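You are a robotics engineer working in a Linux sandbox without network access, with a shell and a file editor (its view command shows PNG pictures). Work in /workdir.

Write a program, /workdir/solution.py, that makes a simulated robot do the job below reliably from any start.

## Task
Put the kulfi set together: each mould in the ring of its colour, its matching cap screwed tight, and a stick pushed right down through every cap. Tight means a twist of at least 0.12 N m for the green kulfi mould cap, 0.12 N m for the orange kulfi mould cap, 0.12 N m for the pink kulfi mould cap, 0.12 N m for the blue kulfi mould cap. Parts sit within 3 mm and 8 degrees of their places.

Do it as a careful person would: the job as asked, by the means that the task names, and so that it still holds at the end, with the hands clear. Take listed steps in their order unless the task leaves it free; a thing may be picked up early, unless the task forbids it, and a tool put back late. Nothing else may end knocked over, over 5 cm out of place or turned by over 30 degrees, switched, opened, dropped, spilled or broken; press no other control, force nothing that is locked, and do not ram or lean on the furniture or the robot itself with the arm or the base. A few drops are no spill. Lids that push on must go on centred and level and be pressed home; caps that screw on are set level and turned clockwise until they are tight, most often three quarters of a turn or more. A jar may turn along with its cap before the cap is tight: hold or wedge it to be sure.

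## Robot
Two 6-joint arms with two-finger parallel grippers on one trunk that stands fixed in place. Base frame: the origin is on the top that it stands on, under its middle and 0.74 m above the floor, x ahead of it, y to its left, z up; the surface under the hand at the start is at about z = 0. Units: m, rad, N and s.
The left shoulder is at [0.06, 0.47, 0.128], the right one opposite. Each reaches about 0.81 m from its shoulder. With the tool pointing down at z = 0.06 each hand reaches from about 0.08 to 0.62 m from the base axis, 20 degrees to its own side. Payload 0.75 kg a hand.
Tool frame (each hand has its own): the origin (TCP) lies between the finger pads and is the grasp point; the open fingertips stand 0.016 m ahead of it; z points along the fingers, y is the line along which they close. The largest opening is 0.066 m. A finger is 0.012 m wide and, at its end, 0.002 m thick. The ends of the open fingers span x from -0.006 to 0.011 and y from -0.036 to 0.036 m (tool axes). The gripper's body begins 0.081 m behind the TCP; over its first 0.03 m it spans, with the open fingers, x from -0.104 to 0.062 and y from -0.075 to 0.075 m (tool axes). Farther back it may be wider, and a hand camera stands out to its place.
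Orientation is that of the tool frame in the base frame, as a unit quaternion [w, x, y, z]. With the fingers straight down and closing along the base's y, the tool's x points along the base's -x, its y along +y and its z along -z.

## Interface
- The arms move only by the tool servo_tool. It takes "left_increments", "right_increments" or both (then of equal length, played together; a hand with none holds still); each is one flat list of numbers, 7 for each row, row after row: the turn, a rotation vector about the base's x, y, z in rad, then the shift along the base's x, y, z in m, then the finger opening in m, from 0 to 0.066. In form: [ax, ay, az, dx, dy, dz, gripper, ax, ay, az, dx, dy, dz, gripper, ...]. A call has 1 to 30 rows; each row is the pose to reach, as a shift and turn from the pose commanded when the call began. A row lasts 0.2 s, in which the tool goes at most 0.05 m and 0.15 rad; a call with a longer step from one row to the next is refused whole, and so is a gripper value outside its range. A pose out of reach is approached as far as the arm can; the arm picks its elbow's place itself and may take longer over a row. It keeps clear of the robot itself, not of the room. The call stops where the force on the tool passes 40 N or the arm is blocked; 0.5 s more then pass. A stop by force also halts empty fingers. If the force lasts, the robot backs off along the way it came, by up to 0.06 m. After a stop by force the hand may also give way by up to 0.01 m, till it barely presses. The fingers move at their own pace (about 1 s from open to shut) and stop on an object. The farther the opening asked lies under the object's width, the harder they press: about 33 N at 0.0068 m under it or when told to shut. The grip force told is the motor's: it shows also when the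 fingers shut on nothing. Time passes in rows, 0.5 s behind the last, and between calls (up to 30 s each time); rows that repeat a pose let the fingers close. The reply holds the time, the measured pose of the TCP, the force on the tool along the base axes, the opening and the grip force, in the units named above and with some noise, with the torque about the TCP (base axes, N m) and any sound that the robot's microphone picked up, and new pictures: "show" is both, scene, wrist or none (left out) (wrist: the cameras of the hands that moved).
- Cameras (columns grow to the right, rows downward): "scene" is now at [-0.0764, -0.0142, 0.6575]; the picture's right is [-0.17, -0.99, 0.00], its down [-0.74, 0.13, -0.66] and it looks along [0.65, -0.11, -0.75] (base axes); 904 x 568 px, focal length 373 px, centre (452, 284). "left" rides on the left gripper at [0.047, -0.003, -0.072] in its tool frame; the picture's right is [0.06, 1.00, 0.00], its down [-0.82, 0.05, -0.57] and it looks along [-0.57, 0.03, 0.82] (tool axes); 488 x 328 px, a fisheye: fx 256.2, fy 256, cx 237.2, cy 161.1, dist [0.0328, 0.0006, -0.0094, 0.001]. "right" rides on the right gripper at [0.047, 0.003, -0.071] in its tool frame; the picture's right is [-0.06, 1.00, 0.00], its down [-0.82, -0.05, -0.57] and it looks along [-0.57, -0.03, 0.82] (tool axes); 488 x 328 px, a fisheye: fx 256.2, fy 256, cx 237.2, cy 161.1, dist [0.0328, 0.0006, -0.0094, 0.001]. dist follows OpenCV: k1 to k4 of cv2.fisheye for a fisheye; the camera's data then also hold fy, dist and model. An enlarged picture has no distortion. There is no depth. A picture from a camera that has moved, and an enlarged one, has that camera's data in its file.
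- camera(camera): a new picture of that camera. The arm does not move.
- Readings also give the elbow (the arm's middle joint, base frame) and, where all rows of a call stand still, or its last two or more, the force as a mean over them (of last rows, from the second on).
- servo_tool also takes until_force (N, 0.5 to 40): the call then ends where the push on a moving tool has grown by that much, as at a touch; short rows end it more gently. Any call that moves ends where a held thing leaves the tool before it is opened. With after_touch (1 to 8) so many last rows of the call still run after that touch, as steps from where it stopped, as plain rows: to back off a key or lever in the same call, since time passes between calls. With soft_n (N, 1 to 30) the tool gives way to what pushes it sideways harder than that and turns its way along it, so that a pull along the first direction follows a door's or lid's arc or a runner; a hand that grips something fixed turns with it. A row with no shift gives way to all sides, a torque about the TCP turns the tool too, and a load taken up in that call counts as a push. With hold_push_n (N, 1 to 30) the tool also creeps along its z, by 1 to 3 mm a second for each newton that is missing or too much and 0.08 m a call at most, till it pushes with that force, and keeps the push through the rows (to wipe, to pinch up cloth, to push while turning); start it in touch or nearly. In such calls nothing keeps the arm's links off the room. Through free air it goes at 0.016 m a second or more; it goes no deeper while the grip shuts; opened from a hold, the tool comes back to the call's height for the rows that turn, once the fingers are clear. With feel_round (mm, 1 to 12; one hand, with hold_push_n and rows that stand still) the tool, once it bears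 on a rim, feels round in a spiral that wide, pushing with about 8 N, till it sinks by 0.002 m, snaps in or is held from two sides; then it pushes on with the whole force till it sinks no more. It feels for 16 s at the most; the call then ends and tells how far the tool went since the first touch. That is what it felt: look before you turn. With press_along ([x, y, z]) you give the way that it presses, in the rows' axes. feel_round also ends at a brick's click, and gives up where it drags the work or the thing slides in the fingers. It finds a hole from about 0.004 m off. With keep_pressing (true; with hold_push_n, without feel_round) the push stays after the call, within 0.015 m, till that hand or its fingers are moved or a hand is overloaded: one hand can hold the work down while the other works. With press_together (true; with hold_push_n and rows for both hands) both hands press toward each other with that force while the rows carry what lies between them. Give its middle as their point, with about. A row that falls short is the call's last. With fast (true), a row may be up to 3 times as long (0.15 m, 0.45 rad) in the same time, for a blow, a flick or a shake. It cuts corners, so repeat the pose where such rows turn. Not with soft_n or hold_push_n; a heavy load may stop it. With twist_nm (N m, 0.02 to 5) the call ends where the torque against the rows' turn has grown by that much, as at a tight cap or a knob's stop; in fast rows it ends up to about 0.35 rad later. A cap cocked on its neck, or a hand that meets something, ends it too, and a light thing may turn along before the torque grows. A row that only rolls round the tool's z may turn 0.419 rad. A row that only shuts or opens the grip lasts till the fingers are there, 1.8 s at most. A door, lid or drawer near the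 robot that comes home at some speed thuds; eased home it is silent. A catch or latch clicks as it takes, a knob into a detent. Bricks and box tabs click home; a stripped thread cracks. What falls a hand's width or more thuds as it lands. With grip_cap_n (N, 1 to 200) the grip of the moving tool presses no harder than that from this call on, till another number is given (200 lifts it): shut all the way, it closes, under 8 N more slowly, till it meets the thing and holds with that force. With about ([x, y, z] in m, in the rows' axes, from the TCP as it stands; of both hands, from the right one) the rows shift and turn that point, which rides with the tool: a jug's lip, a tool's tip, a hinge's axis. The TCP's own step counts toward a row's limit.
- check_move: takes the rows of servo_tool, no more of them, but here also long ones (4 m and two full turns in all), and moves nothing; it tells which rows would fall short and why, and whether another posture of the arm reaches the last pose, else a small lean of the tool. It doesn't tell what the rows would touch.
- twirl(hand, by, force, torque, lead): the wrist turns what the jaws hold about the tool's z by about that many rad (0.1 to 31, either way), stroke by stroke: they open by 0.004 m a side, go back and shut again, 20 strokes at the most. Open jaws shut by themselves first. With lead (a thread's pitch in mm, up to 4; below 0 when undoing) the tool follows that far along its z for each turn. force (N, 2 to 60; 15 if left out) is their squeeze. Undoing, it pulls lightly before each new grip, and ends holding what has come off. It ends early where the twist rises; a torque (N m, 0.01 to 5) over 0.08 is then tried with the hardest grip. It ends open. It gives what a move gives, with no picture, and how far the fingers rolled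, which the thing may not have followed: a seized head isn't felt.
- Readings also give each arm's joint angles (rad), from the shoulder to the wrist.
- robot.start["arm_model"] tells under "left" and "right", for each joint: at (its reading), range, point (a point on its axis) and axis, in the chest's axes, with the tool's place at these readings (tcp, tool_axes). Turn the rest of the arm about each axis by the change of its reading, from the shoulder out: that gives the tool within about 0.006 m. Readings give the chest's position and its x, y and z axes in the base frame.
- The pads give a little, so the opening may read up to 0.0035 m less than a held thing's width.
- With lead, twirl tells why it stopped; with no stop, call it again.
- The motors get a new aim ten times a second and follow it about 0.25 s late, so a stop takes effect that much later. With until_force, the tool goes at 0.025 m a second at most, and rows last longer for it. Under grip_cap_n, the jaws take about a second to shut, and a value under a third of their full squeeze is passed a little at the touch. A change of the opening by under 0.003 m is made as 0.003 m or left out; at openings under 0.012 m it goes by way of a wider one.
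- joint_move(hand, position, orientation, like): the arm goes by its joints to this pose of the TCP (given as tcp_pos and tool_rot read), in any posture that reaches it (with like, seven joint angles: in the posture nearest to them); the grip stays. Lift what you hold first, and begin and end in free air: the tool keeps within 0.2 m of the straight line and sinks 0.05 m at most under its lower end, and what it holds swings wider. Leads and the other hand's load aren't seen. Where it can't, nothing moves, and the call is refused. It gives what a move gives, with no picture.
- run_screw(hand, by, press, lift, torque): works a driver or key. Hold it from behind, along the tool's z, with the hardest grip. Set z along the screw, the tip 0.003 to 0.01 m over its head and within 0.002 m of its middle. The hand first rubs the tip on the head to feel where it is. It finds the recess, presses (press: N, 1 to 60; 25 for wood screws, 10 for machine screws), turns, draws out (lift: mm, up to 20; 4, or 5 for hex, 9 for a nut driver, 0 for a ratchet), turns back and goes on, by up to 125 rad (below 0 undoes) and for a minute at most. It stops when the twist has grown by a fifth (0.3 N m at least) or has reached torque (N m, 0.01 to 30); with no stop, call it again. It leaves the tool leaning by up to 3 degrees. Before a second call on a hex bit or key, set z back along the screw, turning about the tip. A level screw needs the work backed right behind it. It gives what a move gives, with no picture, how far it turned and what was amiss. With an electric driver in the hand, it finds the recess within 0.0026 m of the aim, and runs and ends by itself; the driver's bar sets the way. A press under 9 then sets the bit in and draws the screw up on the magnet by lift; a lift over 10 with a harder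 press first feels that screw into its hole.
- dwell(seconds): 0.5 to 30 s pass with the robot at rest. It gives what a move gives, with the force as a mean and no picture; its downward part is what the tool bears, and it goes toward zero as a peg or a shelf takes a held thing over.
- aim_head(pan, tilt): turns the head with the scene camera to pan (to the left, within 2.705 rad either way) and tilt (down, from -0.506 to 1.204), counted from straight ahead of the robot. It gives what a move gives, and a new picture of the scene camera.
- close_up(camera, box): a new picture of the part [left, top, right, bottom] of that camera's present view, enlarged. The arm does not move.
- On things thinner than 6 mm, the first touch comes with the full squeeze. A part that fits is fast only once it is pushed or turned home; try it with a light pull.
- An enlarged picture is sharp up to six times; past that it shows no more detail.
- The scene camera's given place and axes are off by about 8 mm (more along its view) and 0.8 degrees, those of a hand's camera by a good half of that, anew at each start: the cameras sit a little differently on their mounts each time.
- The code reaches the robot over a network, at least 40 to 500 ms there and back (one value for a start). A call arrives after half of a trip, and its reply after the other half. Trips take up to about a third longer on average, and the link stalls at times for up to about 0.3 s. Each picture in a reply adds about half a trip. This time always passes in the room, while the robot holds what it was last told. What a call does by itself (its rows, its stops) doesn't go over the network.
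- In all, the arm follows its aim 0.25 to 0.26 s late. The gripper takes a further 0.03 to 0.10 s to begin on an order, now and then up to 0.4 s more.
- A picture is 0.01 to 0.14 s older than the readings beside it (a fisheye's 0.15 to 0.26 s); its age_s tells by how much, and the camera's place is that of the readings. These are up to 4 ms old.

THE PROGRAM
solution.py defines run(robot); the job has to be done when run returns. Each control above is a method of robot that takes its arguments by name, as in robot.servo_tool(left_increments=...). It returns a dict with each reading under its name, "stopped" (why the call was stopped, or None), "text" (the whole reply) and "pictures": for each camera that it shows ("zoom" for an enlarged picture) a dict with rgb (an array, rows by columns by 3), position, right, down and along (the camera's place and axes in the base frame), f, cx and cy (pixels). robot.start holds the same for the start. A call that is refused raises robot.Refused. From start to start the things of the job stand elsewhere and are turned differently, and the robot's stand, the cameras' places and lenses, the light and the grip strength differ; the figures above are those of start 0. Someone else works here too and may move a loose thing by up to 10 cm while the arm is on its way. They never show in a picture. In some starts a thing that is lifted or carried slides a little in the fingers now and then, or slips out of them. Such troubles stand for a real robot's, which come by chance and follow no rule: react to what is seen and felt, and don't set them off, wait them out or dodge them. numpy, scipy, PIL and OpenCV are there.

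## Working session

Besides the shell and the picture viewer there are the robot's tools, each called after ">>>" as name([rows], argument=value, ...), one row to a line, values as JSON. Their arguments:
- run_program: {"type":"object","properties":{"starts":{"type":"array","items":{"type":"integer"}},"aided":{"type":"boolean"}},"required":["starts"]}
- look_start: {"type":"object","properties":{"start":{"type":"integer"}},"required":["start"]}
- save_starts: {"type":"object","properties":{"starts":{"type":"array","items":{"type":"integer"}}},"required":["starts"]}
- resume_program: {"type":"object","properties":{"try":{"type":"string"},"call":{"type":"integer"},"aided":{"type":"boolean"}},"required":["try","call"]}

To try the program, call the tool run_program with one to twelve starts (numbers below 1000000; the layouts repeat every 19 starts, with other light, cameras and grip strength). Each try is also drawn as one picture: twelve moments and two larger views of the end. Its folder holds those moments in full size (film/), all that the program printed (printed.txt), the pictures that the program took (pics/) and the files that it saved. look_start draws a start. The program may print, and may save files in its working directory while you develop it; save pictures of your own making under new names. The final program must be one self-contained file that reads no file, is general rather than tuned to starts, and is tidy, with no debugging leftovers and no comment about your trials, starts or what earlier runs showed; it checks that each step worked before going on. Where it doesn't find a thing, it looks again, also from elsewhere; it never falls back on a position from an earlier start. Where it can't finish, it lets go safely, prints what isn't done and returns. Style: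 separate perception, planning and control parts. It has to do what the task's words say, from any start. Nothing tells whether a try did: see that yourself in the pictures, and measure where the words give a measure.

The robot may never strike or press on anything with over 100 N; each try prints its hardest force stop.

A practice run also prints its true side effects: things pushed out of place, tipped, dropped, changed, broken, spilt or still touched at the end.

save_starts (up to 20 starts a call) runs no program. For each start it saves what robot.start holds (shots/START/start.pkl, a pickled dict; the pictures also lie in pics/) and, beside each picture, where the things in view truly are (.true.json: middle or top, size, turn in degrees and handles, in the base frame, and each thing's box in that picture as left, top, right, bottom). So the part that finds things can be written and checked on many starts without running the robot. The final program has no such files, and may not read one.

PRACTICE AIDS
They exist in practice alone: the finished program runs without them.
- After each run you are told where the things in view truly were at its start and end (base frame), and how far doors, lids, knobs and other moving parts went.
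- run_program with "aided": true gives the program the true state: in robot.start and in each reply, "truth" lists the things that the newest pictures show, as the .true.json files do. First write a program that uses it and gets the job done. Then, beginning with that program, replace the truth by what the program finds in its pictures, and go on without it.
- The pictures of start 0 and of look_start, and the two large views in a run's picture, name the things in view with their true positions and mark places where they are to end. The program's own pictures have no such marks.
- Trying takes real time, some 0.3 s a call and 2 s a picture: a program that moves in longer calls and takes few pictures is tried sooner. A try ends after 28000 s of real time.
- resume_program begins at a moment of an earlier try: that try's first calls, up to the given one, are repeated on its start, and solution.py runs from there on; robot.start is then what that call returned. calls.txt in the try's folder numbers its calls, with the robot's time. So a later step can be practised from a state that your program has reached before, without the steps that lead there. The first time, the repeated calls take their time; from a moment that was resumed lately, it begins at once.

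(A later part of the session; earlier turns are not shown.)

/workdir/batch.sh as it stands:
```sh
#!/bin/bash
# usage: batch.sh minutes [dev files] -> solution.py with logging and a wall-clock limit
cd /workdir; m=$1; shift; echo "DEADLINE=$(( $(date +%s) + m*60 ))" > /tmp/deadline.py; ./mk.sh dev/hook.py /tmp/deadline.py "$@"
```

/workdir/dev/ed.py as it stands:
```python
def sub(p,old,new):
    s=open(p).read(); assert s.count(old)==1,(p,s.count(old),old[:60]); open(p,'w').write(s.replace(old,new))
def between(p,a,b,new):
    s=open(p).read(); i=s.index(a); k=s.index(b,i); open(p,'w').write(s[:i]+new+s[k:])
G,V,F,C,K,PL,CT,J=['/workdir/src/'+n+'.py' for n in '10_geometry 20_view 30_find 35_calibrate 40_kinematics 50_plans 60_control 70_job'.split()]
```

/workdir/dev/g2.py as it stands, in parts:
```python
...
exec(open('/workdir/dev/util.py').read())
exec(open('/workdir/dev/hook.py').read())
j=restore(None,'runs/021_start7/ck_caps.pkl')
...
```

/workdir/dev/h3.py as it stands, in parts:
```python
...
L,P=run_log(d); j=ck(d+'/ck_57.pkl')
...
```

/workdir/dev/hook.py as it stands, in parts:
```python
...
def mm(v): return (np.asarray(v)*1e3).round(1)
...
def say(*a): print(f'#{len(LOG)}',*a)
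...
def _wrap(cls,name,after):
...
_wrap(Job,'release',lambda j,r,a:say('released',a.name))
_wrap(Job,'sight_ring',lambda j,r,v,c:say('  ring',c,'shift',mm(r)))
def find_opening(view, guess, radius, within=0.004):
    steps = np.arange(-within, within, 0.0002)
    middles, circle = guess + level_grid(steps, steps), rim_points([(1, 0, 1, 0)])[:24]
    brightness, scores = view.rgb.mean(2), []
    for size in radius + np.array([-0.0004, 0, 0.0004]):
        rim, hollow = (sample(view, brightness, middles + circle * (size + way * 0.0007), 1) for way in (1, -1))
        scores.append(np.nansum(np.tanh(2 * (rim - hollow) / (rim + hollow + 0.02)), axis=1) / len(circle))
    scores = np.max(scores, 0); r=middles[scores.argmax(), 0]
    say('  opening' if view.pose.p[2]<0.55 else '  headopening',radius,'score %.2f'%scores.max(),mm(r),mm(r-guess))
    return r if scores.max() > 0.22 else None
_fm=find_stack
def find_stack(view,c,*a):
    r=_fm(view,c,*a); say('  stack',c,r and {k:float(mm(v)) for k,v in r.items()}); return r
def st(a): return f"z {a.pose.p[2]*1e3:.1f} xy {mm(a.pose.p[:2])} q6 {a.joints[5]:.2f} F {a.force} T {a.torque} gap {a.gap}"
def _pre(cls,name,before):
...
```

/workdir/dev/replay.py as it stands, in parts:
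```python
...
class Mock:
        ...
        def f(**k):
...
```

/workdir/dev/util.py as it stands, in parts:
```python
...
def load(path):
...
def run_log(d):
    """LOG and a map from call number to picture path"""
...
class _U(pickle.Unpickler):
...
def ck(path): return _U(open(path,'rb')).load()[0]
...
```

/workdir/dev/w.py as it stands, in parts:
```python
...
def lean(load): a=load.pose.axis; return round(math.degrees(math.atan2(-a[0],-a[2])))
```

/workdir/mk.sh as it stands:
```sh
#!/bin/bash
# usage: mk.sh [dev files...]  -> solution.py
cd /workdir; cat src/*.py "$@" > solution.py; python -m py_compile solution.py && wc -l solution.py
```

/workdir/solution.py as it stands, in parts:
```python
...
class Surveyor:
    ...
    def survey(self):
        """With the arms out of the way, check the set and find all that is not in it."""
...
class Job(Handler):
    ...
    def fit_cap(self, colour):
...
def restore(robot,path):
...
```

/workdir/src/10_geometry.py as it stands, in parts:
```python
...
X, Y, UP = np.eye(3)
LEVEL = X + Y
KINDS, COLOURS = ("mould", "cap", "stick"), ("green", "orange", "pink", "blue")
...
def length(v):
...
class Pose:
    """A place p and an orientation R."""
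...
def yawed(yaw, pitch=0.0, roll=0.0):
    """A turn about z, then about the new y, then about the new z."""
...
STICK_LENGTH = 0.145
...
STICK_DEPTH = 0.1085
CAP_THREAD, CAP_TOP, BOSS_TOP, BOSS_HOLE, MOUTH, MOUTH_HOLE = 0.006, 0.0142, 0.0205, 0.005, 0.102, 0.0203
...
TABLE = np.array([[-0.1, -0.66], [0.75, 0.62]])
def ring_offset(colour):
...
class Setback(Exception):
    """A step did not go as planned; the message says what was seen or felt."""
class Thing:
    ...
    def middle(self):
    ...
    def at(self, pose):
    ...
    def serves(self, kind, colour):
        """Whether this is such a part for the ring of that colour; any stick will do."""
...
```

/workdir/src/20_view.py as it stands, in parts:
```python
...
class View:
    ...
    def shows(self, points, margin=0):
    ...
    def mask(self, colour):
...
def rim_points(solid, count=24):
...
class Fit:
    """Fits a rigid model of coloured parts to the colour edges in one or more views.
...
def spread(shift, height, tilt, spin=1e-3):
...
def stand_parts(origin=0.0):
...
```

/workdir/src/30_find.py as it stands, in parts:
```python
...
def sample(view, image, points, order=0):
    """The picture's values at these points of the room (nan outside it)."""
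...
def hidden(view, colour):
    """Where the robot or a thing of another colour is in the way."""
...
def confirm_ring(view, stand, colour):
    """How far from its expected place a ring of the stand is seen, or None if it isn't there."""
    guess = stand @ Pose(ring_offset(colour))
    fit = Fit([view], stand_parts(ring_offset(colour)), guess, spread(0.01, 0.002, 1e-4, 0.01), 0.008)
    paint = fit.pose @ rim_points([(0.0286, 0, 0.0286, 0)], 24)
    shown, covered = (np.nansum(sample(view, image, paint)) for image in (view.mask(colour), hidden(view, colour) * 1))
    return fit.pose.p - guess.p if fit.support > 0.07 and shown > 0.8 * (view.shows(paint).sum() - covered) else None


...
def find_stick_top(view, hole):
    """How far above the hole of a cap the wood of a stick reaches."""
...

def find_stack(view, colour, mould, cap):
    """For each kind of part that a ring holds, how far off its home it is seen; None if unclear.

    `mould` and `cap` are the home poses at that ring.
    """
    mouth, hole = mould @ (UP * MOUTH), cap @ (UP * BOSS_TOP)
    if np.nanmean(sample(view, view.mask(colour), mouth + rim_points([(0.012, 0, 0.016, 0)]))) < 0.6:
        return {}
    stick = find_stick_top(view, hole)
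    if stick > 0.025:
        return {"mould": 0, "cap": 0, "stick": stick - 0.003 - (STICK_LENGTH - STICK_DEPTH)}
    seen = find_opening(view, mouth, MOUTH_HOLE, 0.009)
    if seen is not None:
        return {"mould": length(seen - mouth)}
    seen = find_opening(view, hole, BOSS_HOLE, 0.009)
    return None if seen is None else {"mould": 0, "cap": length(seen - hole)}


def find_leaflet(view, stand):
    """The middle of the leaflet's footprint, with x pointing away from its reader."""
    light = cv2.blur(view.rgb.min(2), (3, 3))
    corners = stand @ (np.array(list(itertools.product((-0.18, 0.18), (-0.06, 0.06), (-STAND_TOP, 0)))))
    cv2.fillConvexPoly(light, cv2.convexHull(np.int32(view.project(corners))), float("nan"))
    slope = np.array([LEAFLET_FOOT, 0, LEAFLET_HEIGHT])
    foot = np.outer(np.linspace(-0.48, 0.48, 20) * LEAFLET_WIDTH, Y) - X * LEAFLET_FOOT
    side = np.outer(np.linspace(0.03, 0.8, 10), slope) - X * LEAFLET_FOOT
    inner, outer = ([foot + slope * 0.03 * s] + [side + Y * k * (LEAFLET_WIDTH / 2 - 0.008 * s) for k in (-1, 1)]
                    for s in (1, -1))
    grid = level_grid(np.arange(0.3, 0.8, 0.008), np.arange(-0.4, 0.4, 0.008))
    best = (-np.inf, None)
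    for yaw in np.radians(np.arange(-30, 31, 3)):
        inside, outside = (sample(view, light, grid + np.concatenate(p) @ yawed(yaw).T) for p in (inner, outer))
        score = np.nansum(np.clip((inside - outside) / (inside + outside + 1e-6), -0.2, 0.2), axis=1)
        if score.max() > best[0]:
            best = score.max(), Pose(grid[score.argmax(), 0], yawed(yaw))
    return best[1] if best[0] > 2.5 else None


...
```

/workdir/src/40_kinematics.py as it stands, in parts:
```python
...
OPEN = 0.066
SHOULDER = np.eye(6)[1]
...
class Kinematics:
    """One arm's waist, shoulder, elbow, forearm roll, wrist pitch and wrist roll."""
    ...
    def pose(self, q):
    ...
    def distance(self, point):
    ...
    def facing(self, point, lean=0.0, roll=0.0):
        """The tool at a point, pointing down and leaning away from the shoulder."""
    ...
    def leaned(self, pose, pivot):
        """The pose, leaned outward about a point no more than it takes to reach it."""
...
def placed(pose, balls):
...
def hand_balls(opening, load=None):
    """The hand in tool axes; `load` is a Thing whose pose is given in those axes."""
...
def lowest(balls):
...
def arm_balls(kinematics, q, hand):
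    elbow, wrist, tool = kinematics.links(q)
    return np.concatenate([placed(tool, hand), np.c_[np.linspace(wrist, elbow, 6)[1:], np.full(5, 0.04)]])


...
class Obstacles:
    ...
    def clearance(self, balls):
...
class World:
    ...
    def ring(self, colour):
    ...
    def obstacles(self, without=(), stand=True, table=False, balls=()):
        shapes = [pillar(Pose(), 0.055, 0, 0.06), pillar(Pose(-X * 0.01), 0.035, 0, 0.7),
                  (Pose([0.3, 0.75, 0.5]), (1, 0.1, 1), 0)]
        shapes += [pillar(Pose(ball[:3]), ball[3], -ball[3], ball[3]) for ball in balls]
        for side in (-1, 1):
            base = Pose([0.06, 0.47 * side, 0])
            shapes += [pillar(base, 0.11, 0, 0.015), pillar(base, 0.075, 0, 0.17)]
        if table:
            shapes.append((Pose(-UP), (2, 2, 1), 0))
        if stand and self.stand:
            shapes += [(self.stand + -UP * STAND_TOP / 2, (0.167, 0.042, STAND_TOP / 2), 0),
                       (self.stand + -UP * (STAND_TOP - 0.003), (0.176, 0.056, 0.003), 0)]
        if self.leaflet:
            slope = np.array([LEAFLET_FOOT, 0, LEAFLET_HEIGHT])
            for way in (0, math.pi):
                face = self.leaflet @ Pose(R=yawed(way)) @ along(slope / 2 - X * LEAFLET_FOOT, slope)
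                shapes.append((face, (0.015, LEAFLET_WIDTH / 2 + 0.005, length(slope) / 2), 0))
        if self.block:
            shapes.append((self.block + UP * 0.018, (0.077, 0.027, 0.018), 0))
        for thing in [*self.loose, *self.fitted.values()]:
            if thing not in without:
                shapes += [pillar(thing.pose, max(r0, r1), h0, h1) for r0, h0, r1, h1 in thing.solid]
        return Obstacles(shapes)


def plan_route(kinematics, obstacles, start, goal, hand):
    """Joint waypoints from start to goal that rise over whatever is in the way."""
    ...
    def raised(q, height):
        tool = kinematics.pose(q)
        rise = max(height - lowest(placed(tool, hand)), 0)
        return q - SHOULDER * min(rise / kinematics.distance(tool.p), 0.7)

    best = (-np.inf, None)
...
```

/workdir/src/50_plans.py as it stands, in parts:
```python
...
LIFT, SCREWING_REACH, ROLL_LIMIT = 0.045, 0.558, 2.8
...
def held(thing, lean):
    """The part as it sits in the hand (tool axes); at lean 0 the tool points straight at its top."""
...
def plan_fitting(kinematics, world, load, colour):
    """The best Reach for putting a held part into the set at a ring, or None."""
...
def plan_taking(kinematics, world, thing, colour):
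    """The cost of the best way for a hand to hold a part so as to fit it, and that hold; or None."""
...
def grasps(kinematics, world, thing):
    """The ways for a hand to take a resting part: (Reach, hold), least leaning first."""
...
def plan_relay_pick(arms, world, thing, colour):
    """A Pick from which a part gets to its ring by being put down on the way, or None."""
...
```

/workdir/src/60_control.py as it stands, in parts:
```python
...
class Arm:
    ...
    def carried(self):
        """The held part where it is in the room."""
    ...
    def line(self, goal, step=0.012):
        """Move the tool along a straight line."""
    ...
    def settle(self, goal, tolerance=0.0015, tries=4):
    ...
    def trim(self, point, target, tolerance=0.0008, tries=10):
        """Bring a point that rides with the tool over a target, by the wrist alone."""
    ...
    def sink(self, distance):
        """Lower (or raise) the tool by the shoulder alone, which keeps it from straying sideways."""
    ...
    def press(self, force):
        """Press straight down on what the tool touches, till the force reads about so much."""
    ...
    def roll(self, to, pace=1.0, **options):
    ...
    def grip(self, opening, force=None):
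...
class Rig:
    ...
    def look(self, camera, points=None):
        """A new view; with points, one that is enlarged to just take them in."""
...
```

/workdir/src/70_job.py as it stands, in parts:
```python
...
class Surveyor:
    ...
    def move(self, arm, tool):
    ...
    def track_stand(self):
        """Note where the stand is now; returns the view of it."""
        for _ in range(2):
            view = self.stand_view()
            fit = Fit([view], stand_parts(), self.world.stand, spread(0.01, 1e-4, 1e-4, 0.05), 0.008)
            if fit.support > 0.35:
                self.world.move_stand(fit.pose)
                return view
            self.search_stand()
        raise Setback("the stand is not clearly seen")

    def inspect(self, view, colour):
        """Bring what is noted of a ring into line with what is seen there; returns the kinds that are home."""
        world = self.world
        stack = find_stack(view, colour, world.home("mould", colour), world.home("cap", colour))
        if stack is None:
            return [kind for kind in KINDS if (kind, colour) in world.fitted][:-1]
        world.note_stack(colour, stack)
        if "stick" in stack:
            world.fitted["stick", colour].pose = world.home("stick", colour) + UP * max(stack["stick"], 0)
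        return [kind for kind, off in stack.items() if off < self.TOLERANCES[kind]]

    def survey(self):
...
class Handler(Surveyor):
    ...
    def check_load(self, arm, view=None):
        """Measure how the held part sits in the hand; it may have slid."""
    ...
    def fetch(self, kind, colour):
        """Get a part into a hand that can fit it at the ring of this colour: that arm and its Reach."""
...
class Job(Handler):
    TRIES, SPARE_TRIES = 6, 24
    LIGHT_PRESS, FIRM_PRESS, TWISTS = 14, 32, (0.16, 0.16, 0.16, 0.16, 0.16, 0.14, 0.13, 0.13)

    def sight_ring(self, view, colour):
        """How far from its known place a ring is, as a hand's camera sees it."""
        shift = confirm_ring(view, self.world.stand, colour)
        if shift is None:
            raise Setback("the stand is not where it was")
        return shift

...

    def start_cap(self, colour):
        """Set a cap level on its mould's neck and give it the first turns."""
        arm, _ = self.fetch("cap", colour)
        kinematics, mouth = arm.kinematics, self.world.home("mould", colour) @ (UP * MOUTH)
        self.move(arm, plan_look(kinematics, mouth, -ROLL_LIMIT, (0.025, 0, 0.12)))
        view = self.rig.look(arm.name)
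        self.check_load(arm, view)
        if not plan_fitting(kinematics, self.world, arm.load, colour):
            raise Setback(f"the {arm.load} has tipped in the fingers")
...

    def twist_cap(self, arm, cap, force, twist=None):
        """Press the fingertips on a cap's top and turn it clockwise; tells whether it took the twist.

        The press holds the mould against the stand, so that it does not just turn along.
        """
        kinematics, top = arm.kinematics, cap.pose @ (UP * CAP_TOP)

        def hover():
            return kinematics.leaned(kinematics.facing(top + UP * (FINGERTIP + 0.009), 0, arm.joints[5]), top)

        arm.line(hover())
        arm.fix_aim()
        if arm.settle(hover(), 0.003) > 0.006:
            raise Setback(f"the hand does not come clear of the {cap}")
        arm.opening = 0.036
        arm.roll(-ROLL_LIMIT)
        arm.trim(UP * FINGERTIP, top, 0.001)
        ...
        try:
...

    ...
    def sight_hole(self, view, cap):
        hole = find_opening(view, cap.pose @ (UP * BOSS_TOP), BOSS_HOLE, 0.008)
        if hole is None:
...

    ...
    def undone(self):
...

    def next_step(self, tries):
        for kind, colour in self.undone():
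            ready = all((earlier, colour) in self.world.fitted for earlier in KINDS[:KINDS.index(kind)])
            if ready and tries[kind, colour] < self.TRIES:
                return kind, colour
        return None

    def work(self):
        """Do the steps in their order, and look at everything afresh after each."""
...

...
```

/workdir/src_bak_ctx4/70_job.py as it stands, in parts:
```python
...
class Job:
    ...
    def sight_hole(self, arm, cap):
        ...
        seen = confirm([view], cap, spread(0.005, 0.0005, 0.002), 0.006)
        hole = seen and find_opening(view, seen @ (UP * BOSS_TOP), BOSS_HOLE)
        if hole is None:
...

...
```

View /workdir/runs/026_start33/film/00_0s.png

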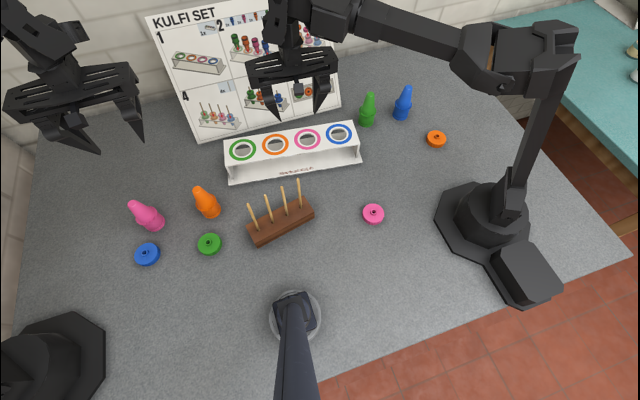

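```bash
cd /workdir; cat > /tmp/e2.py <<'EOF'
exec(open('/workdir/dev/ed.py').read())
sub(K,'''    return np.concatenate([placed(tool, hand), np.c_[np.linspace(wrist, elbow, 6)[1:], np.full(5, 0.04)]])
''','''    crook = kinematics.shoulder + yawed(q[0], q[1])[:, 2] * kinematics.UPPER_ARM * math.cos(kinematics.CROOK)
    return np.concatenate([placed(tool, hand), np.c_[[*np.linspace(wrist, elbow, 6)[1:], crook], np.full(6, 0.04)]])
''')
sub(K,'''(Pose([0.3, 0.75, 0.5]), (1, 0.1, 1), 0)]''','''(Pose([0.3, TABLE[1, 1] + 0.1, 0.5]), (1, 0.1, 1), 0)]''')
sub(K,'''        tool = kinematics.pose(q)
        rise = max(height - lowest(placed(tool, hand)), 0)
        return q - SHOULDER * min(rise / kinematics.distance(tool.p), 0.7)
''','''        """Lifted by the shoulder, and by the elbow once the upper arm would lean far back."""
        tool = kinematics.pose(q)
        rise, lever = max(height - lowest(placed(tool, hand)), 0), kinematics.distance(tool.p)
        shoulder = min(rise / lever, 0.7, max(q[1] + 0.2, 0))
        elbow = min((rise - shoulder * lever) / kinematics.FOREARM, 0.7) if shoulder < 0.7 else 0
        lifted = q + [0, -shoulder, -elbow, 0, elbow * math.cos(q[3]), 0]
        return np.clip(lifted, np.minimum(q, kinematics.LOW), np.maximum(q, kinematics.HIGH))
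''')
EOF
python /tmp/e2.py; cat dev/f2.py; cat > /tmp/a.py <<'EOF'
exec(open('/workdir/dev/w.py').read())
j=ck('/workdir/runs/026_start25/ck_107.pkl'); w=j.world
t=[t for t in w.loose if t.lying][0]; print(t,t.middle,t.pose.axis)
for a in j.arms:
    print(a.name,[(lean(l),round(r.cost,1)) for r,l in grasps(a.kinematics,w,t)], plan_taking(a.kinematics,w,t,'green'), a.kinematics.distance(w.ring('green')),a.kinematics.distance(t.middle))
print([(str(x),x.middle.round(3)) for x in w.loose])
EOF
python /tmp/a.py
```

```text
exec(open('/workdir/dev/w.py').read())
for s in map(int,sys.argv[1:]):
    w=world_of(s); t0=time.time(); out=[]
    o=w.origin=w.stand
    for _ in range(3):
        dr=plan_drag(ARMS,w)
        if not dr: break
        st=w.stand; step=dr[1]/10
        for i in range(10):
            lever=st.R@ring_offset(dr[0]); spin=np.cross(lever,step)/(STAND_GYRATION**2+lever@lever); st=st.nudged(np.r_[step-np.cross(spin,lever),spin])
        w.move_stand(st); out.append(f'drag {dr[0]} {dr[1][:2].round(3)} moved {o.step_to(st)[[0,1,5]].round(3)}')
    out.append(str([round(min(a.kinematics.distance(w.ring(c)) for a in ARMS),3) for c in COLOURS]))
    for kind in ('mould','cap','stick'):
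        for c in COLOURS:
            if kind=='stick':
                ps=[(plan_pick(ARMS,w,t,c),t) for t in w.loose if t.kind=='stick']; ps=[x for x in ps if x[0]]
                if not ps: out.append('STICKFAIL'); continue
                p,t=min(ps,key=lambda e:e[0].cost + 10 * e[0].arm.kinematics.distance(e[1].middle))
            else:
                t=next(x for x in w.loose if x.kind==kind and x.colour==c); p=plan_pick(ARMS,w,t,c) if os.environ.get('ALL') else None
                if not os.environ.get('ALL'): w.loose.remove(t); t.pose=w.home(kind,c); w.fitted[kind,c]=t; continue
            d=f'{c[0]}{kind[0]}:'
            if not p:
                for a in sorted(ARMS,key=lambda a:a.kinematics.distance(t.middle)):
                    r=plan_relay(ARMS,a,w,t,[l for _,l in grasps(a.kinematics,w,t)],c)
                    if r: break
                if not r: out.append(d+'FAIL'); continue
                t.pose=r[1]; d+=f'relay{a.name[0]}{lean(r[0])}({t.pose.p[0]:.2f},{t.pose.p[1]:.2f})'; p=plan_pick(ARMS,w,t,c)
            d+=f'{p.arm.name[0].upper()}{lean(p.load)}'
            if not plan_fitting(p.arm.kinematics,w,p.load,c):
                if kind=='stick': p.load.pose=p.load.pose@Pose(UP * STICK_LENGTH, yawed(0, math.pi))
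                o=ARMS[1-ARMS.index(p.arm)]; l=plan_taking(o.kinematics,w,t,c)[1]; h=plan_handover(p.arm.kinematics,o.kinematics,w,p.load,l)
                d+=f'>{lean(l)}'+('' if h else 'NOHAND')
            out.append(d+f'[{p.cost:.1f}]'); w.loose.remove(t); t.pose=w.home(kind,c); w.fitted[kind,c]=t
    print(s,*out,round(time.time()-t0),flush=True)Traceback (most recent call last):
  File "/tmp/a.py", line 2, in <module>
    j=ck('/workdir/runs/026_start25/ck_107.pkl'); w=j.world
  File "<string>", line 43, in ck
FileNotFoundError: [Errno 2] No such file or directory: '/workdir/runs/026_start25/ck_107.pkl'
```

```bash
cd /workdir; ls runs/026_start25 | grep ck_ | sort -V | head -8 | xargs; sed -i 's/ck_107/ck_108/' /tmp/a.py; k=$(ls runs/026_start25 | grep ck_ | sort -V | sed -n 4p); sed -i "s/ck_108.pkl/$k/" /tmp/a.py; python /tmp/a.py; nproc
```

```text
ck_54.pkl ck_70.pkl ck_105.pkl ck_108.pkl ck_111.pkl ck_114.pkl ck_117.pkl ck_120.pkl
green mould [0.2543 0.1288 0.021 ] [-0.8044 -0.5867  0.0931]
left [(-45, np.float64(4.9))] None 0.7507125055620703 0.39259619518117655
right [] (np.float64(1.246524919763256), <__main__.Thing object at 0x7fa81f2a9d30>) 0.3305136280850878 0.6295648651279363
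[('stick', array([ 0.17 , -0.033,  0.079])), ('stick', array([ 0.166, -0.14 ,  0.079])), ('stick', array([ 0.17 , -0.069,  0.078])), ('stick', array([ 0.168, -0.105,  0.079])), ('green mould', array([0.254, 0.129, 0.021])), ('green cap', array([0.16 , 0.112, 0.005])), ('orange mould', array([0.362, 0.154, 0.04 ])), ('orange cap', array([ 0.188, -0.449,  0.006])), ('pink mould', array([0.389, 0.245, 0.041])), ('pink cap', array([ 0.117, -0.222,  0.005])), ('blue mould', array([ 0.337, -0.466,  0.04 ])), ('blue cap', array([0.248, 0.171, 0.006]))]
2
```

```bash
cd /workdir; cat > /tmp/e3.py <<'EOF'
exec(open('/workdir/dev/ed.py').read())
sub(J,'spread(0.01, 1e-4, 1e-4, 0.05), 0.008)','spread(0.01, 1e-6, 1e-6, 0.05), 0.008)')
between(F,'def find_stack(','def find_leaflet','''def find_stack(view, colour, mould, cap):
    """For each kind of part that a ring holds, its shift from its home as it is seen; None if unclear.

    `mould` and `cap` are the home poses at that ring.
    """
    mouth, hole, home = mould @ (UP * MOUTH), cap @ (UP * BOSS_TOP), np.zeros(3)
    if np.nanmean(sample(view, view.mask(colour), mouth + rim_points([(0.012, 0, 0.016, 0)]))) < 0.6:
        return {}
    stick = find_stick_top(view, hole)
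    if stick > 0.025:
        return {"mould": home, "cap": home, "stick": UP * max(stick - 0.003 - (STICK_LENGTH - STICK_DEPTH), 0)}
    seen = find_opening(view, mouth, MOUTH_HOLE)
    if seen is not None:
        return {"mould": seen - mouth}
    seen = find_opening(view, hole, BOSS_HOLE)
    return None if seen is None else {"mould": home, "cap": seen - hole}


''')
sub(F,'def find_opening(view, guess, radius, within=0.004):','def find_opening(view, guess, radius, within=0.009):')
sub(J,'BOSS_HOLE, 0.008)','BOSS_HOLE)')
sub(J,'''        if "stick" in stack:
            world.fitted["stick", colour].pose = world.home("stick", colour) + UP * max(stack["stick"], 0)
        return [kind for kind, off in stack.items() if off < self.TOLERANCES[kind]]
''','''        for kind in stack.keys() - {"cap"}:
            world.fitted[kind, colour].pose = world.home(kind, colour) + stack[kind]
        return [kind for kind, shift in stack.items() if length(shift) < self.TOLERANCES[kind]]
''')
between(J,'    def start_cap(','    def twist_cap(','''    def sight_mouth(self, arm, colour):
        """Measure the held cap and the stand in one picture; returns the middle of the mould's mouth."""
        view = self.rig.look(arm.name)
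        self.check_load(arm, view)
        return self.world.fitted["mould", colour].pose @ (UP * MOUTH) + self.sight_ring(view, colour)

    def set_cap(self, arm, colour):
        """Set the held cap level and centred on its mould's neck; returns the middle of the mouth."""
        kinematics, mouth = arm.kinematics, self.world.home("mould", colour) @ (UP * MOUTH)

        def above(height):
            if not plan_fitting(kinematics, self.world, arm.load, colour):
                raise Setback(f"the {arm.load} has tipped in the fingers")
            tool = kinematics.facing(mouth + UP * height, 0, -ROLL_LIMIT)
            return kinematics.leaned(tool + -(tool.R @ arm.load.pose.p), tool.p)

        self.move(arm, above(0.035))
        mouth = self.sight_mouth(arm, colour)
        arm.line(above(0.011))
        for tolerance in (0.0017, 0.002, 0.0023, 0.0026):
            arm.settle(above(0.007))
            mouth = self.sight_mouth(arm, colour)
            if arm.trim(arm.load.pose.p, mouth) < 0.002:
                arm.sink(arm.carried.pose.p[2] - mouth[2] + 0.008)
                mouth = self.sight_mouth(arm, colour)
                if length((arm.carried.pose.p - mouth) * LEVEL) < tolerance:
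                    return mouth
                arm.sink(-0.012)
        raise Setback(f"the {arm.load} does not come centred on its mould")

    def start_cap(self, colour):
        """Put a cap on its mould and give it the first turns."""
        arm, _ = self.fetch("cap", colour)
        mouth = self.set_cap(arm, colour)
        cap = self.world.fitted["cap", colour] = arm.load.at(Pose(mouth - UP * 0.008))
        try:
            arm.roll(ROLL_LIMIT)
            arm.press(0)
        finally:
            arm.load = None
            arm.grip(OPEN)
        self.twist_cap(arm, cap, self.LIGHT_PRESS)
        cap.pose = cap.pose + -UP * 0.0015

''')
sub(J,'LIGHT_PRESS, FIRM_PRESS, TWISTS = 14, 32,','LIGHT_PRESS, FIRM_PRESS, TWISTS = 14, 29,')
between(J,'    def next_step(','    def work(','''    def next_step(self, tries):
        """The first step that can be taken; one that has failed twice waits for the others."""
        ready = [(kind, colour) for kind, colour in self.undone() if tries[kind, colour] < self.TRIES
                 and all((earlier, colour) in self.world.fitted for earlier in KINDS[:KINDS.index(kind)])]
        in_hand = [step for step in ready for arm in self.arms if arm.load and arm.load.serves(*step)]
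        return min(in_hand or ready, key=lambda step: tries[step] // 2, default=None)

''')
sub(PL,'< 0.45)','< 0.65)')
sub('/workdir/dev/hook.py','def find_opening(view, guess, radius, within=0.004):','def find_opening(view, guess, radius, within=0.009):')
sub('/workdir/dev/hook.py',"r and {k:float(mm(v)) for k,v in r.items()}","r and {k:mm(v).tolist() for k,v in r.items()}")
sub('/workdir/dev/hook.py',"def st(a):","""def _smo(j,r,a,c):
    T=[TRUTH.get(c+' kulfi mould'+x) for x in (' cap','')]
    say('  mouth miss',mm(a.carried.pose.p-r),'true',all(T) and (mm(np.subtract(T[0]['centre'],T[1]['centre'])),T[0]['tilt'],T[1]['tilt']))
_wrap(Job,'sight_mouth',_smo)
def st(a):""")
EOF
python /tmp/e3.py; python /tmp/a.py; cat >> /tmp/a.py <<'EOF'
p=plan_relay_pick(j.arms,w,t,'green'); print(p and (p.arm.name,lean(p.load)))
EOF
time python /tmp/a.py | tail -1; (ALL=1 python dev/f2.py 0 1 2 3 4 5 6 7 8 9 > /tmp/f2a.txt &  ALL=1 python dev/f2.py 10 11 12 13 14 15 16 17 18 > /tmp/f2b.txt; wait); cat /tmp/f2a.txt /tmp/f2b.txt | cut -c1-330
```

```text
green mould [0.2543 0.1288 0.021 ] [-0.8044 -0.5867  0.0931]
left [(-45, np.float64(4.9))] None 0.7507125055620703 0.39259619518117655
right [] (np.float64(1.246524919763256), <__main__.Thing object at 0x7fd871ea9d30>) 0.3305136280850878 0.6295648651279363
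[('stick', array([ 0.17 , -0.033,  0.079])), ('stick', array([ 0.166, -0.14 ,  0.079])), ('stick', array([ 0.17 , -0.069,  0.078])), ('stick', array([ 0.168, -0.105,  0.079])), ('green mould', array([0.254, 0.129, 0.021])), ('green cap', array([0.16 , 0.112, 0.005])), ('orange mould', array([0.362, 0.154, 0.04 ])), ('orange cap', array([ 0.188, -0.449,  0.006])), ('pink mould', array([0.389, 0.245, 0.041])), ('pink cap', array([ 0.117, -0.222,  0.005])), ('blue mould', array([ 0.337, -0.466,  0.04 ])), ('blue cap', array([0.248, 0.171, 0.006]))]
('left', -45)
0 [0.408, 0.475, 0.537, 0.472] gm:relayr180(0.12,0.08)L180>0[5.2] om:L180>0[5.2] pm:L180>10[6.0] bm:R180>0[5.3] gc:relayl0(0.12,0.08)R0[4.1] oc:R0[4.8] pc:R0[5.5] bc:L0[4.7] gs:R0[1.5] os:R0[1.6] ps:R17[2.9] bs:L0[0.0] 17
1 [0.417, 0.495, 0.504, 0.455] gm:R180>24[6.9] om:L180>0[5.2] pm:L180>10[6.1] bm:R180>0[5.2] gc:relayl0(0.14,0.08)R0[4.2] oc:R0[5.0] pc:relayr0(0.14,0.08)L0[5.1] bc:relayl10(0.12,0.10)L0[4.6] gs:R0[1.6] os:R0[1.6] ps:L0[2.0] bs:L10[1.2] 23
2 [0.493, 0.55, 0.511, 0.445] gm:R180>0[5.4] om:L180>17[6.6] pm:L180>0[5.2] bm:relayr180(0.10,-0.12)L-170>0[5.7] gc:L0[4.9] oc:relayr10(0.10,0.12)L0[5.5] pc:R0[5.1] bc:relayl10(0.10,-0.12)R0[4.5] gs:L0[1.6] os:L17[2.8] ps:R10[2.3] bs:R0[0.0] 22
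3 [0.5, 0.558, 0.504, 0.438] gm:R170>0[6.4] om:L180>10[6.2] pm:L180>0[5.2] bm:relayr180(0.14,-0.00)L180>0[5.2] gc:L0[5.0] oc:relayr0(0.14,-0.00)L0[5.7] pc:R0[5.1] bc:relayl0(0.14,-0.00)R0[4.5] gs:L0[2.2] os:L17[2.8] ps:R0[2.4] bs:R0[0.0] 17
4 [0.52, 0.543, 0.498, 0.462] gm:R180>0[5.7] om:L180>10[6.0] pm:L180>0[5.2] bm:relayr180(0.10,-0.12)L-170>0[5.8] gc:L0[5.3] oc:R0[5.4] pc:R0[5.0] bc:relayl10(0.10,-0.12)R0[4.6] gs:L10[2.5] os:R17[3.0] ps:R0[1.8] bs:R0[0.0] 14
5 [0.426, 0.487, 0.495, 0.421] gm:R180>0[5.3] om:L180>10[6.0] pm:L180>0[5.2] bm:R180>24[6.9] gc:L0[4.3] oc:relayr0(0.12,-0.10)L0[5.4] pc:R0[5.0] bc:relayl0(0.12,-0.10)R0[4.3] gs:L0[1.8] os:L0[1.7] ps:R0[1.6] bs:R0[0.0] 13
6 drag orange [-0.028 -0.023] moved [-0.026 -0.024 -0.044] [0.322, 0.397, 0.474, 0.552] gm:relayr180(0.28,-0.00)L180>0[5.3] om:L180>0[5.3] pm:L180>0[5.2] bm:R180>24[7.0] gc:relayl0(0.14,0.08)R0[3.2] oc:relayr-10(0.14,0.08)R0[4.0] pc:R0[4.8] bc:relayl0(0.14,0.08)R0[5.5] gs:R0[1.7] os:R0[1.7] ps:R0[1.7] bs:R17[2.1] 19
7 [0.499, 0.539, 0.473, 0.412] gm:R180>0[5.4] om:L180>10[6.3] pm:L180>0[5.2] bm:relayr-170(0.14,0.04)L180>0[5.2] gc:L0[5.0] oc:R0[5.4] pc:R0[4.8] bc:relayl0(0.14,0.06)R0[4.1] gs:L10[2.4] os:R10[3.0] ps:R0[1.6] bs:R0[0.0] 13
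8 drag green [-0.059  0.01 ] moved [-0.027  0.004  0.271] [0.552, 0.55, 0.488, 0.432] gm:R180>10[6.0] om:L180>10[6.1] pm:L180>0[5.2] bm:relayr180(0.14,0.02)L180>0[5.2] gc:L0[5.5] oc:R0[5.5] pc:R0[4.9] bc:relayl0(0.14,0.06)R0[4.3] gs:L17[3.0] os:R17[3.0] ps:R0[1.7] bs:R0[0.0] 14
9 [0.553, 0.49, 0.422, 0.359] gm:R180>10[6.2] om:L180>0[5.2] pm:L180>0[5.2] bm:relayr180(0.16,-0.00)L180>0[5.2] gc:L0[5.5] oc:R0[4.9] pc:R0[4.2] bc:relayl0(0.16,-0.00)R0[3.6] gs:R17[2.9] os:R0[1.5] ps:R0[1.5] bs:R0[0.0] 13
10 [0.524, 0.456, 0.39, 0.331] gm:R180>0[5.3] om:L180>0[5.2] pm:L180>0[5.2] bm:relayr180(0.12,0.06)L180>0[5.3] gc:L0[5.2] oc:R0[5.5] pc:R0[3.9] bc:relayl0(0.14,0.08)R0[3.3] gs:R10[2.4] os:R0[1.6] ps:R0[1.7] bs:R0[0.0] 18
11 [0.551, 0.497, 0.427, 0.362] gm:R180>10[6.1] om:L180>0[5.6] pm:L180>0[5.2] bm:relayr180(0.12,0.08)L180>0[5.3] gc:L0[5.6] oc:R0[5.0] pc:R0[4.3] bc:relayl0(0.12,0.08)R0[3.6] gs:R17[3.7] os:R0[1.7] ps:R0[1.7] bs:R0[0.0] 20
12 [0.398, 0.47, 0.47, 0.398] gm:R180>0[5.3] om:L180>10[6.3] pm:L180>0[5.2] bm:R170>24[8.1] gc:L0[4.1] oc:R0[5.5] pc:R0[4.7] bc:relayl17(0.06,-0.16)R0[4.1] gs:L0[1.7] os:L0[1.7] ps:R0[1.6] bs:R0[0.1] 16
13 [0.484, 0.523, 0.469, 0.425] gm:R180>0[5.3] om:L180>0[5.5] pm:L180>0[5.2] bm:relayr180(0.10,0.08)L180>0[5.3] gc:L0[4.8] oc:R0[5.2] pc:R0[4.7] bc:relayl0(0.10,0.10)R0[4.6] gs:L0[1.6] os:R10[2.5] ps:R0[1.6] bs:R0[0.0] 15
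14 drag green [-0.013  0.015] moved [-0.005  0.014  0.065] [0.554, 0.527, 0.462, 0.403] gm:R180>10[6.1] om:L180>0[5.2] pm:L180>0[5.2] bm:relayr180(0.12,-0.06)L180>0[5.4] gc:L0[5.6] oc:R0[5.3] pc:R0[4.6] bc:relayl0(0.12,-0.06)R0[4.7] gs:L17[3.1] os:R10[2.2] ps:R0[1.6] bs:R0[0.0] 14
15 [0.502, 0.481, 0.413, 0.35] gm:R156>0[7.2] om:L170>0[6.2] pm:L163>0[6.6] bm:relayr-170(0.10,0.12)L180>0[5.2] gc:L0[5.1] oc:R0[4.8] pc:R0[5.0] bc:relayl0(0.16,-0.00)R0[3.5] gs:R17[3.2] os:R0[1.7] ps:R0[1.7] bs:R0[0.0] 14
16 [0.508, 0.549, 0.482, 0.419] gm:R180>0[5.3] om:L180>10[6.8] pm:L180>0[5.2] bm:relayr180(0.14,-0.00)L180>0[5.2] gc:L0[5.1] oc:R0[5.5] pc:R0[6.1] bc:relayl0(0.16,0.04)R0[4.2] gs:L10[2.3] os:R17[3.1] ps:R0[1.5] bs:R0[0.0] 13
17 [0.528, 0.559, 0.488, 0.42] gm:R180>0[5.4] om:L180>10[6.3] pm:L180>0[5.2] bm:relayr180(0.14,0.06)L180>0[5.2] gc:L0[5.3] oc:R0[6.1] pc:R0[6.3] bc:relayl0(0.14,0.06)R0[4.2] gs:L10[2.3] os:R17[2.9] ps:R0[1.5] bs:R0[0.0] 13
18 [0.468, 0.498, 0.426, 0.356] gm:R180>0[5.3] om:L180>0[5.3] pm:L180>0[5.2] bm:relayr-148(0.06,0.20)L180>0[5.2] gc:L0[4.7] oc:R0[5.3] pc:R0[4.4] bc:relayl0(0.10,0.10)R0[3.9] gs:L0[1.7] os:R0[1.8] ps:R0[1.7] bs:R0[0.0] 13
real	0m2.428s
user	0m2.578s
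sys	0m0.048s
```

```bash
cd /workdir; cat > /tmp/a.py <<'EOF'
exec(open('/workdir/dev/w.py').read())
for s,k in ((33,545),(34,233)):
    d=f'/workdir/runs/026_start{s}'
    L=pickle.load(open(d+'/log.pkl','rb'))
    n=max(int(f[3:-4]) for f in os.listdir(d) if f.startswith('ck_') and int(f[3:-4])<k); w=ck(f'{d}/ck_{n}.pkl').world
    K=Kinematics(1); a=L[k-2][4]['left']; b=np.array([-1.5,0.82,0.81,0.07,1.53,1.3]) if s==33 else np.array([-1.0,0.16,2.15,-2.64,1.28,-0.43])
    t=min(w.loose,key=lambda t:length((t.middle-K.pose(a).p)*LEVEL)); w.loose.remove(t); hand=hand_balls(0.05,held(t,0 if t.kind=='cap' else math.pi))
    r=[a]+plan_route(K,w.obstacles(table=True),a,b,hand)
    for q in r: print(s,q.round(2),K.pose(q).p.round(3),arm_balls(K,q,hand)[-1].round(3))
    print(max(arm_balls(K,q,hand)[-1][1] for x,y in zip(r,r[1:]) for q in np.linspace(x,y,20)),min(w.obstacles(table=True).clearance(arm_balls(K,q,hand)) for x,y in zip(r,r[1:]) for q in np.linspace(x,y,20)))
EOF
python /tmp/a.py; ./batch.sh 115; cat dev/replay.py | head -30
```

```text
33 [-0.85 -0.15  2.29  0.04  0.97  0.05] [0.245 0.27  0.071] [0.031 0.503 0.425 0.04 ]
33 [-0.85 -0.2   1.89  0.04  1.37  0.05] [0.272 0.241 0.198] [0.021 0.515 0.422 0.04 ]
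33 [-1.5   0.58  0.81  0.07  1.53  1.3 ] [ 0.113 -0.081  0.205] [0.072 0.306 0.379 0.04 ]
33 [-1.5   0.82  0.81  0.07  1.53  1.3 ] [ 0.113 -0.083  0.072] [0.076 0.251 0.333 0.04 ]
0.5147338210245654 0.02224402127251321
34 [-1.47  0.06  1.93  0.06  1.07 -0.04] [0.108 0.107 0.1  ] [0.062 0.451 0.427 0.04 ]
34 [-1.47 -0.2   1.41  0.06  1.6  -0.04] [0.107 0.128 0.352] [0.054 0.529 0.422 0.04 ]
34 [-1.   -0.2   2.12 -2.64  1.26 -0.43] [0.197 0.087 0.466] [0.028 0.52  0.422 0.04 ]
34 [-1.    0.16  2.15 -2.64  1.28 -0.43] [0.244 0.013 0.298] [0.086 0.43  0.424 0.04 ]
0.5292918375253697 0.010788483956601105
2143 solution.py
# usage: replay.py rundir start [first_call]  -- feeds logged replies to the present solution.py
import sys,os
os.chdir('/tmp')
exec(open('/workdir/solution.py').read()); _Uh=_U
exec(open('/workdir/dev/util.py').read().replace('class _U','class _U2').replace('_U(open','_U2(open'))
d='/workdir/'+sys.argv[1]; L,P=run_log(d)
class Over(BaseException): pass
class Mock:
    class Refused(Exception): pass
    def __init__(s): s.i=0; s.start=pickle.load(open(f'/workdir/shots/{sys.argv[2]}/start.pkl','rb'))
    def __getattr__(s,name):
        def f(**k):
            for skip in range(4):
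                n,_,r,p,_=L[s.i+skip]
                if n==name: break
            else: print('mismatch at',s.i+1,name,L[s.i][0]); raise Over
            s.i+=skip+1; r=dict(r)
            if p: r['pictures']={p[0]:load(P[s.i])}
            return r
        return f
try: run(Mock())
except Over: pass
```

```bash
cd /workdir; python -m pyflakes solution.py 2>&1 | head; ls shots | xargs; cat > /tmp/t.py <<'EOF'
import os; os.chdir('/tmp')
exec(open('/workdir/solution.py').read()); 
exec(open('/workdir/dev/util.py').read().replace('class _U','class _U2').replace('_U(open','_U2(open'))
d='/workdir/runs/026_start22'; L,P=run_log(d)
txt=open(d+'/printed.txt').read().split('\n')
i=[k for k,l in enumerate(txt) if 'DO fit_cap' in l][0]; n=int(txt[i][1:].split()[0]); 
ckn=max(int(f[3:-4]) for f in os.listdir(d) if f.startswith('ck_') and int(f[3:-4])<n)
look=[int(l[1:].split()[0]) for l in txt[i:] if ' opening 0.0203' in l][0]
class Over(BaseException): pass
class Mock:
    class Refused(Exception): pass
    def __init__(s): s.i=ckn; s.free=False
    def __getattr__(s,name):
        def f(**k):
            if s.i>=look:
                r=dict(L[look-2][2]); r['pictures']={L[look-1][3][0]:load(P[look])}; s.n=getattr(s,'cnt',0); return r
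            for skip in range(4):
                n,_,r,p,_=L[s.i+skip]
                if n==name: break
            else: print('mismatch at',s.i+1,name,L[s.i][0]); raise Over
            s.i+=skip+1; r=dict(r)
            if p: r['pictures']={p[0]:load(P[s.i])}
            return r
        return f
m=Mock(); j=restore(m,f'{d}/ck_{ckn}.pkl')
j.survey()
try: j.fit_cap(j.next_step(Counter())[1])
except Setback as e: print('setback',e)
EOF
python /tmp/t.py 2>&1 | cut -c1-200 | tail -40
```

```text
python3.13: No module named pyflakes
0 1 10 11 12 13 14 15 16 17 18 2 3 4 5 6 7 8 9
#263   stack green {'mould': [0.8, 0.0, 0.0]}
#263   headopening 0.0203 score 0.56 [373.    3.3 107.5] [-0.6 -1.6  0. ]
#263   stack orange {'mould': [-0.6, -1.6, 0.0]}
#263   headopening 0.0203 score 0.53 [363.9 -74.9 106.9] [-0.2 -0.4  0. ]
#263   stack pink {'mould': [-0.2, -0.4, 0.0]}
#263   headopening 0.0203 score 0.58 [ 354.3 -154.1  106.3] [-0.2 -0.2  0. ]
#263   stack blue {'mould': [-0.2, -0.2, 0.0]}
#264 parts ['ws^248,-29', 'ws^240,-63', 'ws^222,-134', 'ws^230,-99', 'gc^177,104', 'oc^199,-374', 'pc^308,-305', 'bc^260,383'] done 4 fitted 4 leaflet [596. -32.   0.] [0.598, -0.026, 0.133] block [23
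#264 ==== DO fit_cap green t 493.0 real 3
#268   see green cap OK moved [ 1.1  0.4 -3.9] turn 0.0 sup 0.13 share 0.99 err ([1.9, -0.9, -6.7], 'tilt', 0.1, 0)
#271   see green cap OK moved [0.  0.1 1.1] turn 0.1 sup 0.14 share 0.99 err ([2.0, -0.8, -5.6], 'tilt', 0.1, 0)
#273 grasped left green cap pad [ 2.4 -0.  11.9] lean (0.2, -0.1) gap 0.0497 q [-1.25  0.31  1.92 -0.01  0.92  0.07] lead [ 2.6 -6.9 -2.2  0.6 -0.9 -3.2] est [ 0.2 -8.7 -9.3 -7.1 -2.1 -7.1]
#276   see green cap OK moved [ 0.  -0.2  2.1] turn 0.8 sup 0.13 share 0.98 err ([1.7, -1.3, -4.5], 'tilt', 0.8, 0)
#276   in hand left green cap pad [ 2.2 -0.   9.8] lean (0.3, -0.9) gap 0.0497
#281   see green cap OK moved [-0.3 -0.  -0.3] turn 1.4 sup 0.13 share 0.99 err ([0.8, -6.4, -5.9], 'tilt', 0.9, 1)
#281   in hand left green cap pad [ 2.1  0.3 10.1] lean (-0.5, 0.2) gap 0.0497
#281   ring green shift [ 0.9 -0.3  1.4]
#281   mouth miss [-9.9 21.6 99.4] true (array([-10.,  22., 164.]), 1, 0)
#288   see green cap OK moved [-0. -0.  0.] turn 0.2 sup 0.13 share 0.99 err ([0.8, -6.5, -5.9], 'tilt', 1.0, 1)
#288   in hand left green cap pad [ 2.1  0.3 10.1] lean (-0.6, 0.4) gap 0.0497
#288   ring green shift [ 0.9 -0.3  1.4]
#288   mouth miss [-9.9 21.6 99.4] true (array([-10.,  22., 164.]), 1, 0)
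#298   trim 23.8
#304   see green cap OK moved [-0. -0.  0.] turn 0.0 sup 0.13 share 0.99 err ([0.8, -6.5, -5.9], 'tilt', 1.0, 1)
#304   in hand left green cap pad [ 2.1  0.3 10.1] lean (-0.6, 0.5) gap 0.0497
#304   ring green shift [ 0.9 -0.3  1.4]
#304   mouth miss [-9.9 21.6 99.4] true (array([-10.,  22., 164.]), 1, 0)
#314   trim 23.8
#320   see green cap OK moved [-0. -0.  0.] turn 0.0 sup 0.13 share 0.99 err ([0.8, -6.5, -5.9], 'tilt', 1.0, 1)
#320   in hand left green cap pad [ 2.1  0.3 10.1] lean (-0.6, 0.5) gap 0.0497
#320   ring green shift [ 0.9 -0.3  1.4]
#320   mouth miss [-9.9 21.6 99.4] true (array([-10.,  22., 164.]), 1, 0)
#330   trim 23.8
#336   see green cap OK moved [ 0. -0. -0.] turn 0.0 sup 0.13 share 0.99 err ([0.8, -6.5, -5.9], 'tilt', 1.0, 1)
#336   in hand left green cap pad [ 2.1  0.3 10.1] lean (-0.6, 0.5) gap 0.0497
#336   ring green shift [ 0.9 -0.3  1.4]
#336   mouth miss [-9.9 21.6 99.4] true (array([-10.,  22., 164.]), 1, 0)
#346   trim 23.8
#346 (setback in) fit_cap set_cap ['fit_cap', 'start_cap', 'set_cap']
setback the green cap does not come centred on its mould
```

```bash
cd /workdir; sed -i 's/if fit.support > 0.07 and shown/if fit.support > 0.045 and shown/' src/30_find.py; python - <<'EOF'
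exec(open('/workdir/dev/ed.py').read())
sub('/workdir/dev/hook.py',"_wrap(Job,'sight_ring',lambda j,r,v,c:say('  ring',c,'shift',mm(r)))","""LAST=[np.zeros(3)]
def confirm_ring(view, stand, colour):
    guess = stand @ Pose(ring_offset(colour))
    fit = Fit([view], stand_parts(ring_offset(colour)), guess, spread(0.01, 0.002, 1e-4, 0.01), 0.008)
    paint = fit.pose @ rim_points([(0.0286, 0, 0.0286, 0)], 24)
    shown, covered = (np.nansum(sample(view, image, paint)) for image in (view.mask(colour), hidden(view, colour) * 1))
    r=fit.pose.p - guess.p; ok=fit.support > 0.045 and shown > 0.8 * (view.shows(paint).sum() - covered)
    say('  ring',colour,'OK' if ok else 'NO','shift',mm(r),'sup %.3f'%fit.support,shown,view.shows(paint).sum(),covered)
    if ok: LAST[0]=r
    return LAST[0]""")
EOF
./batch.sh 115
```

```text
2152 solution.py
```

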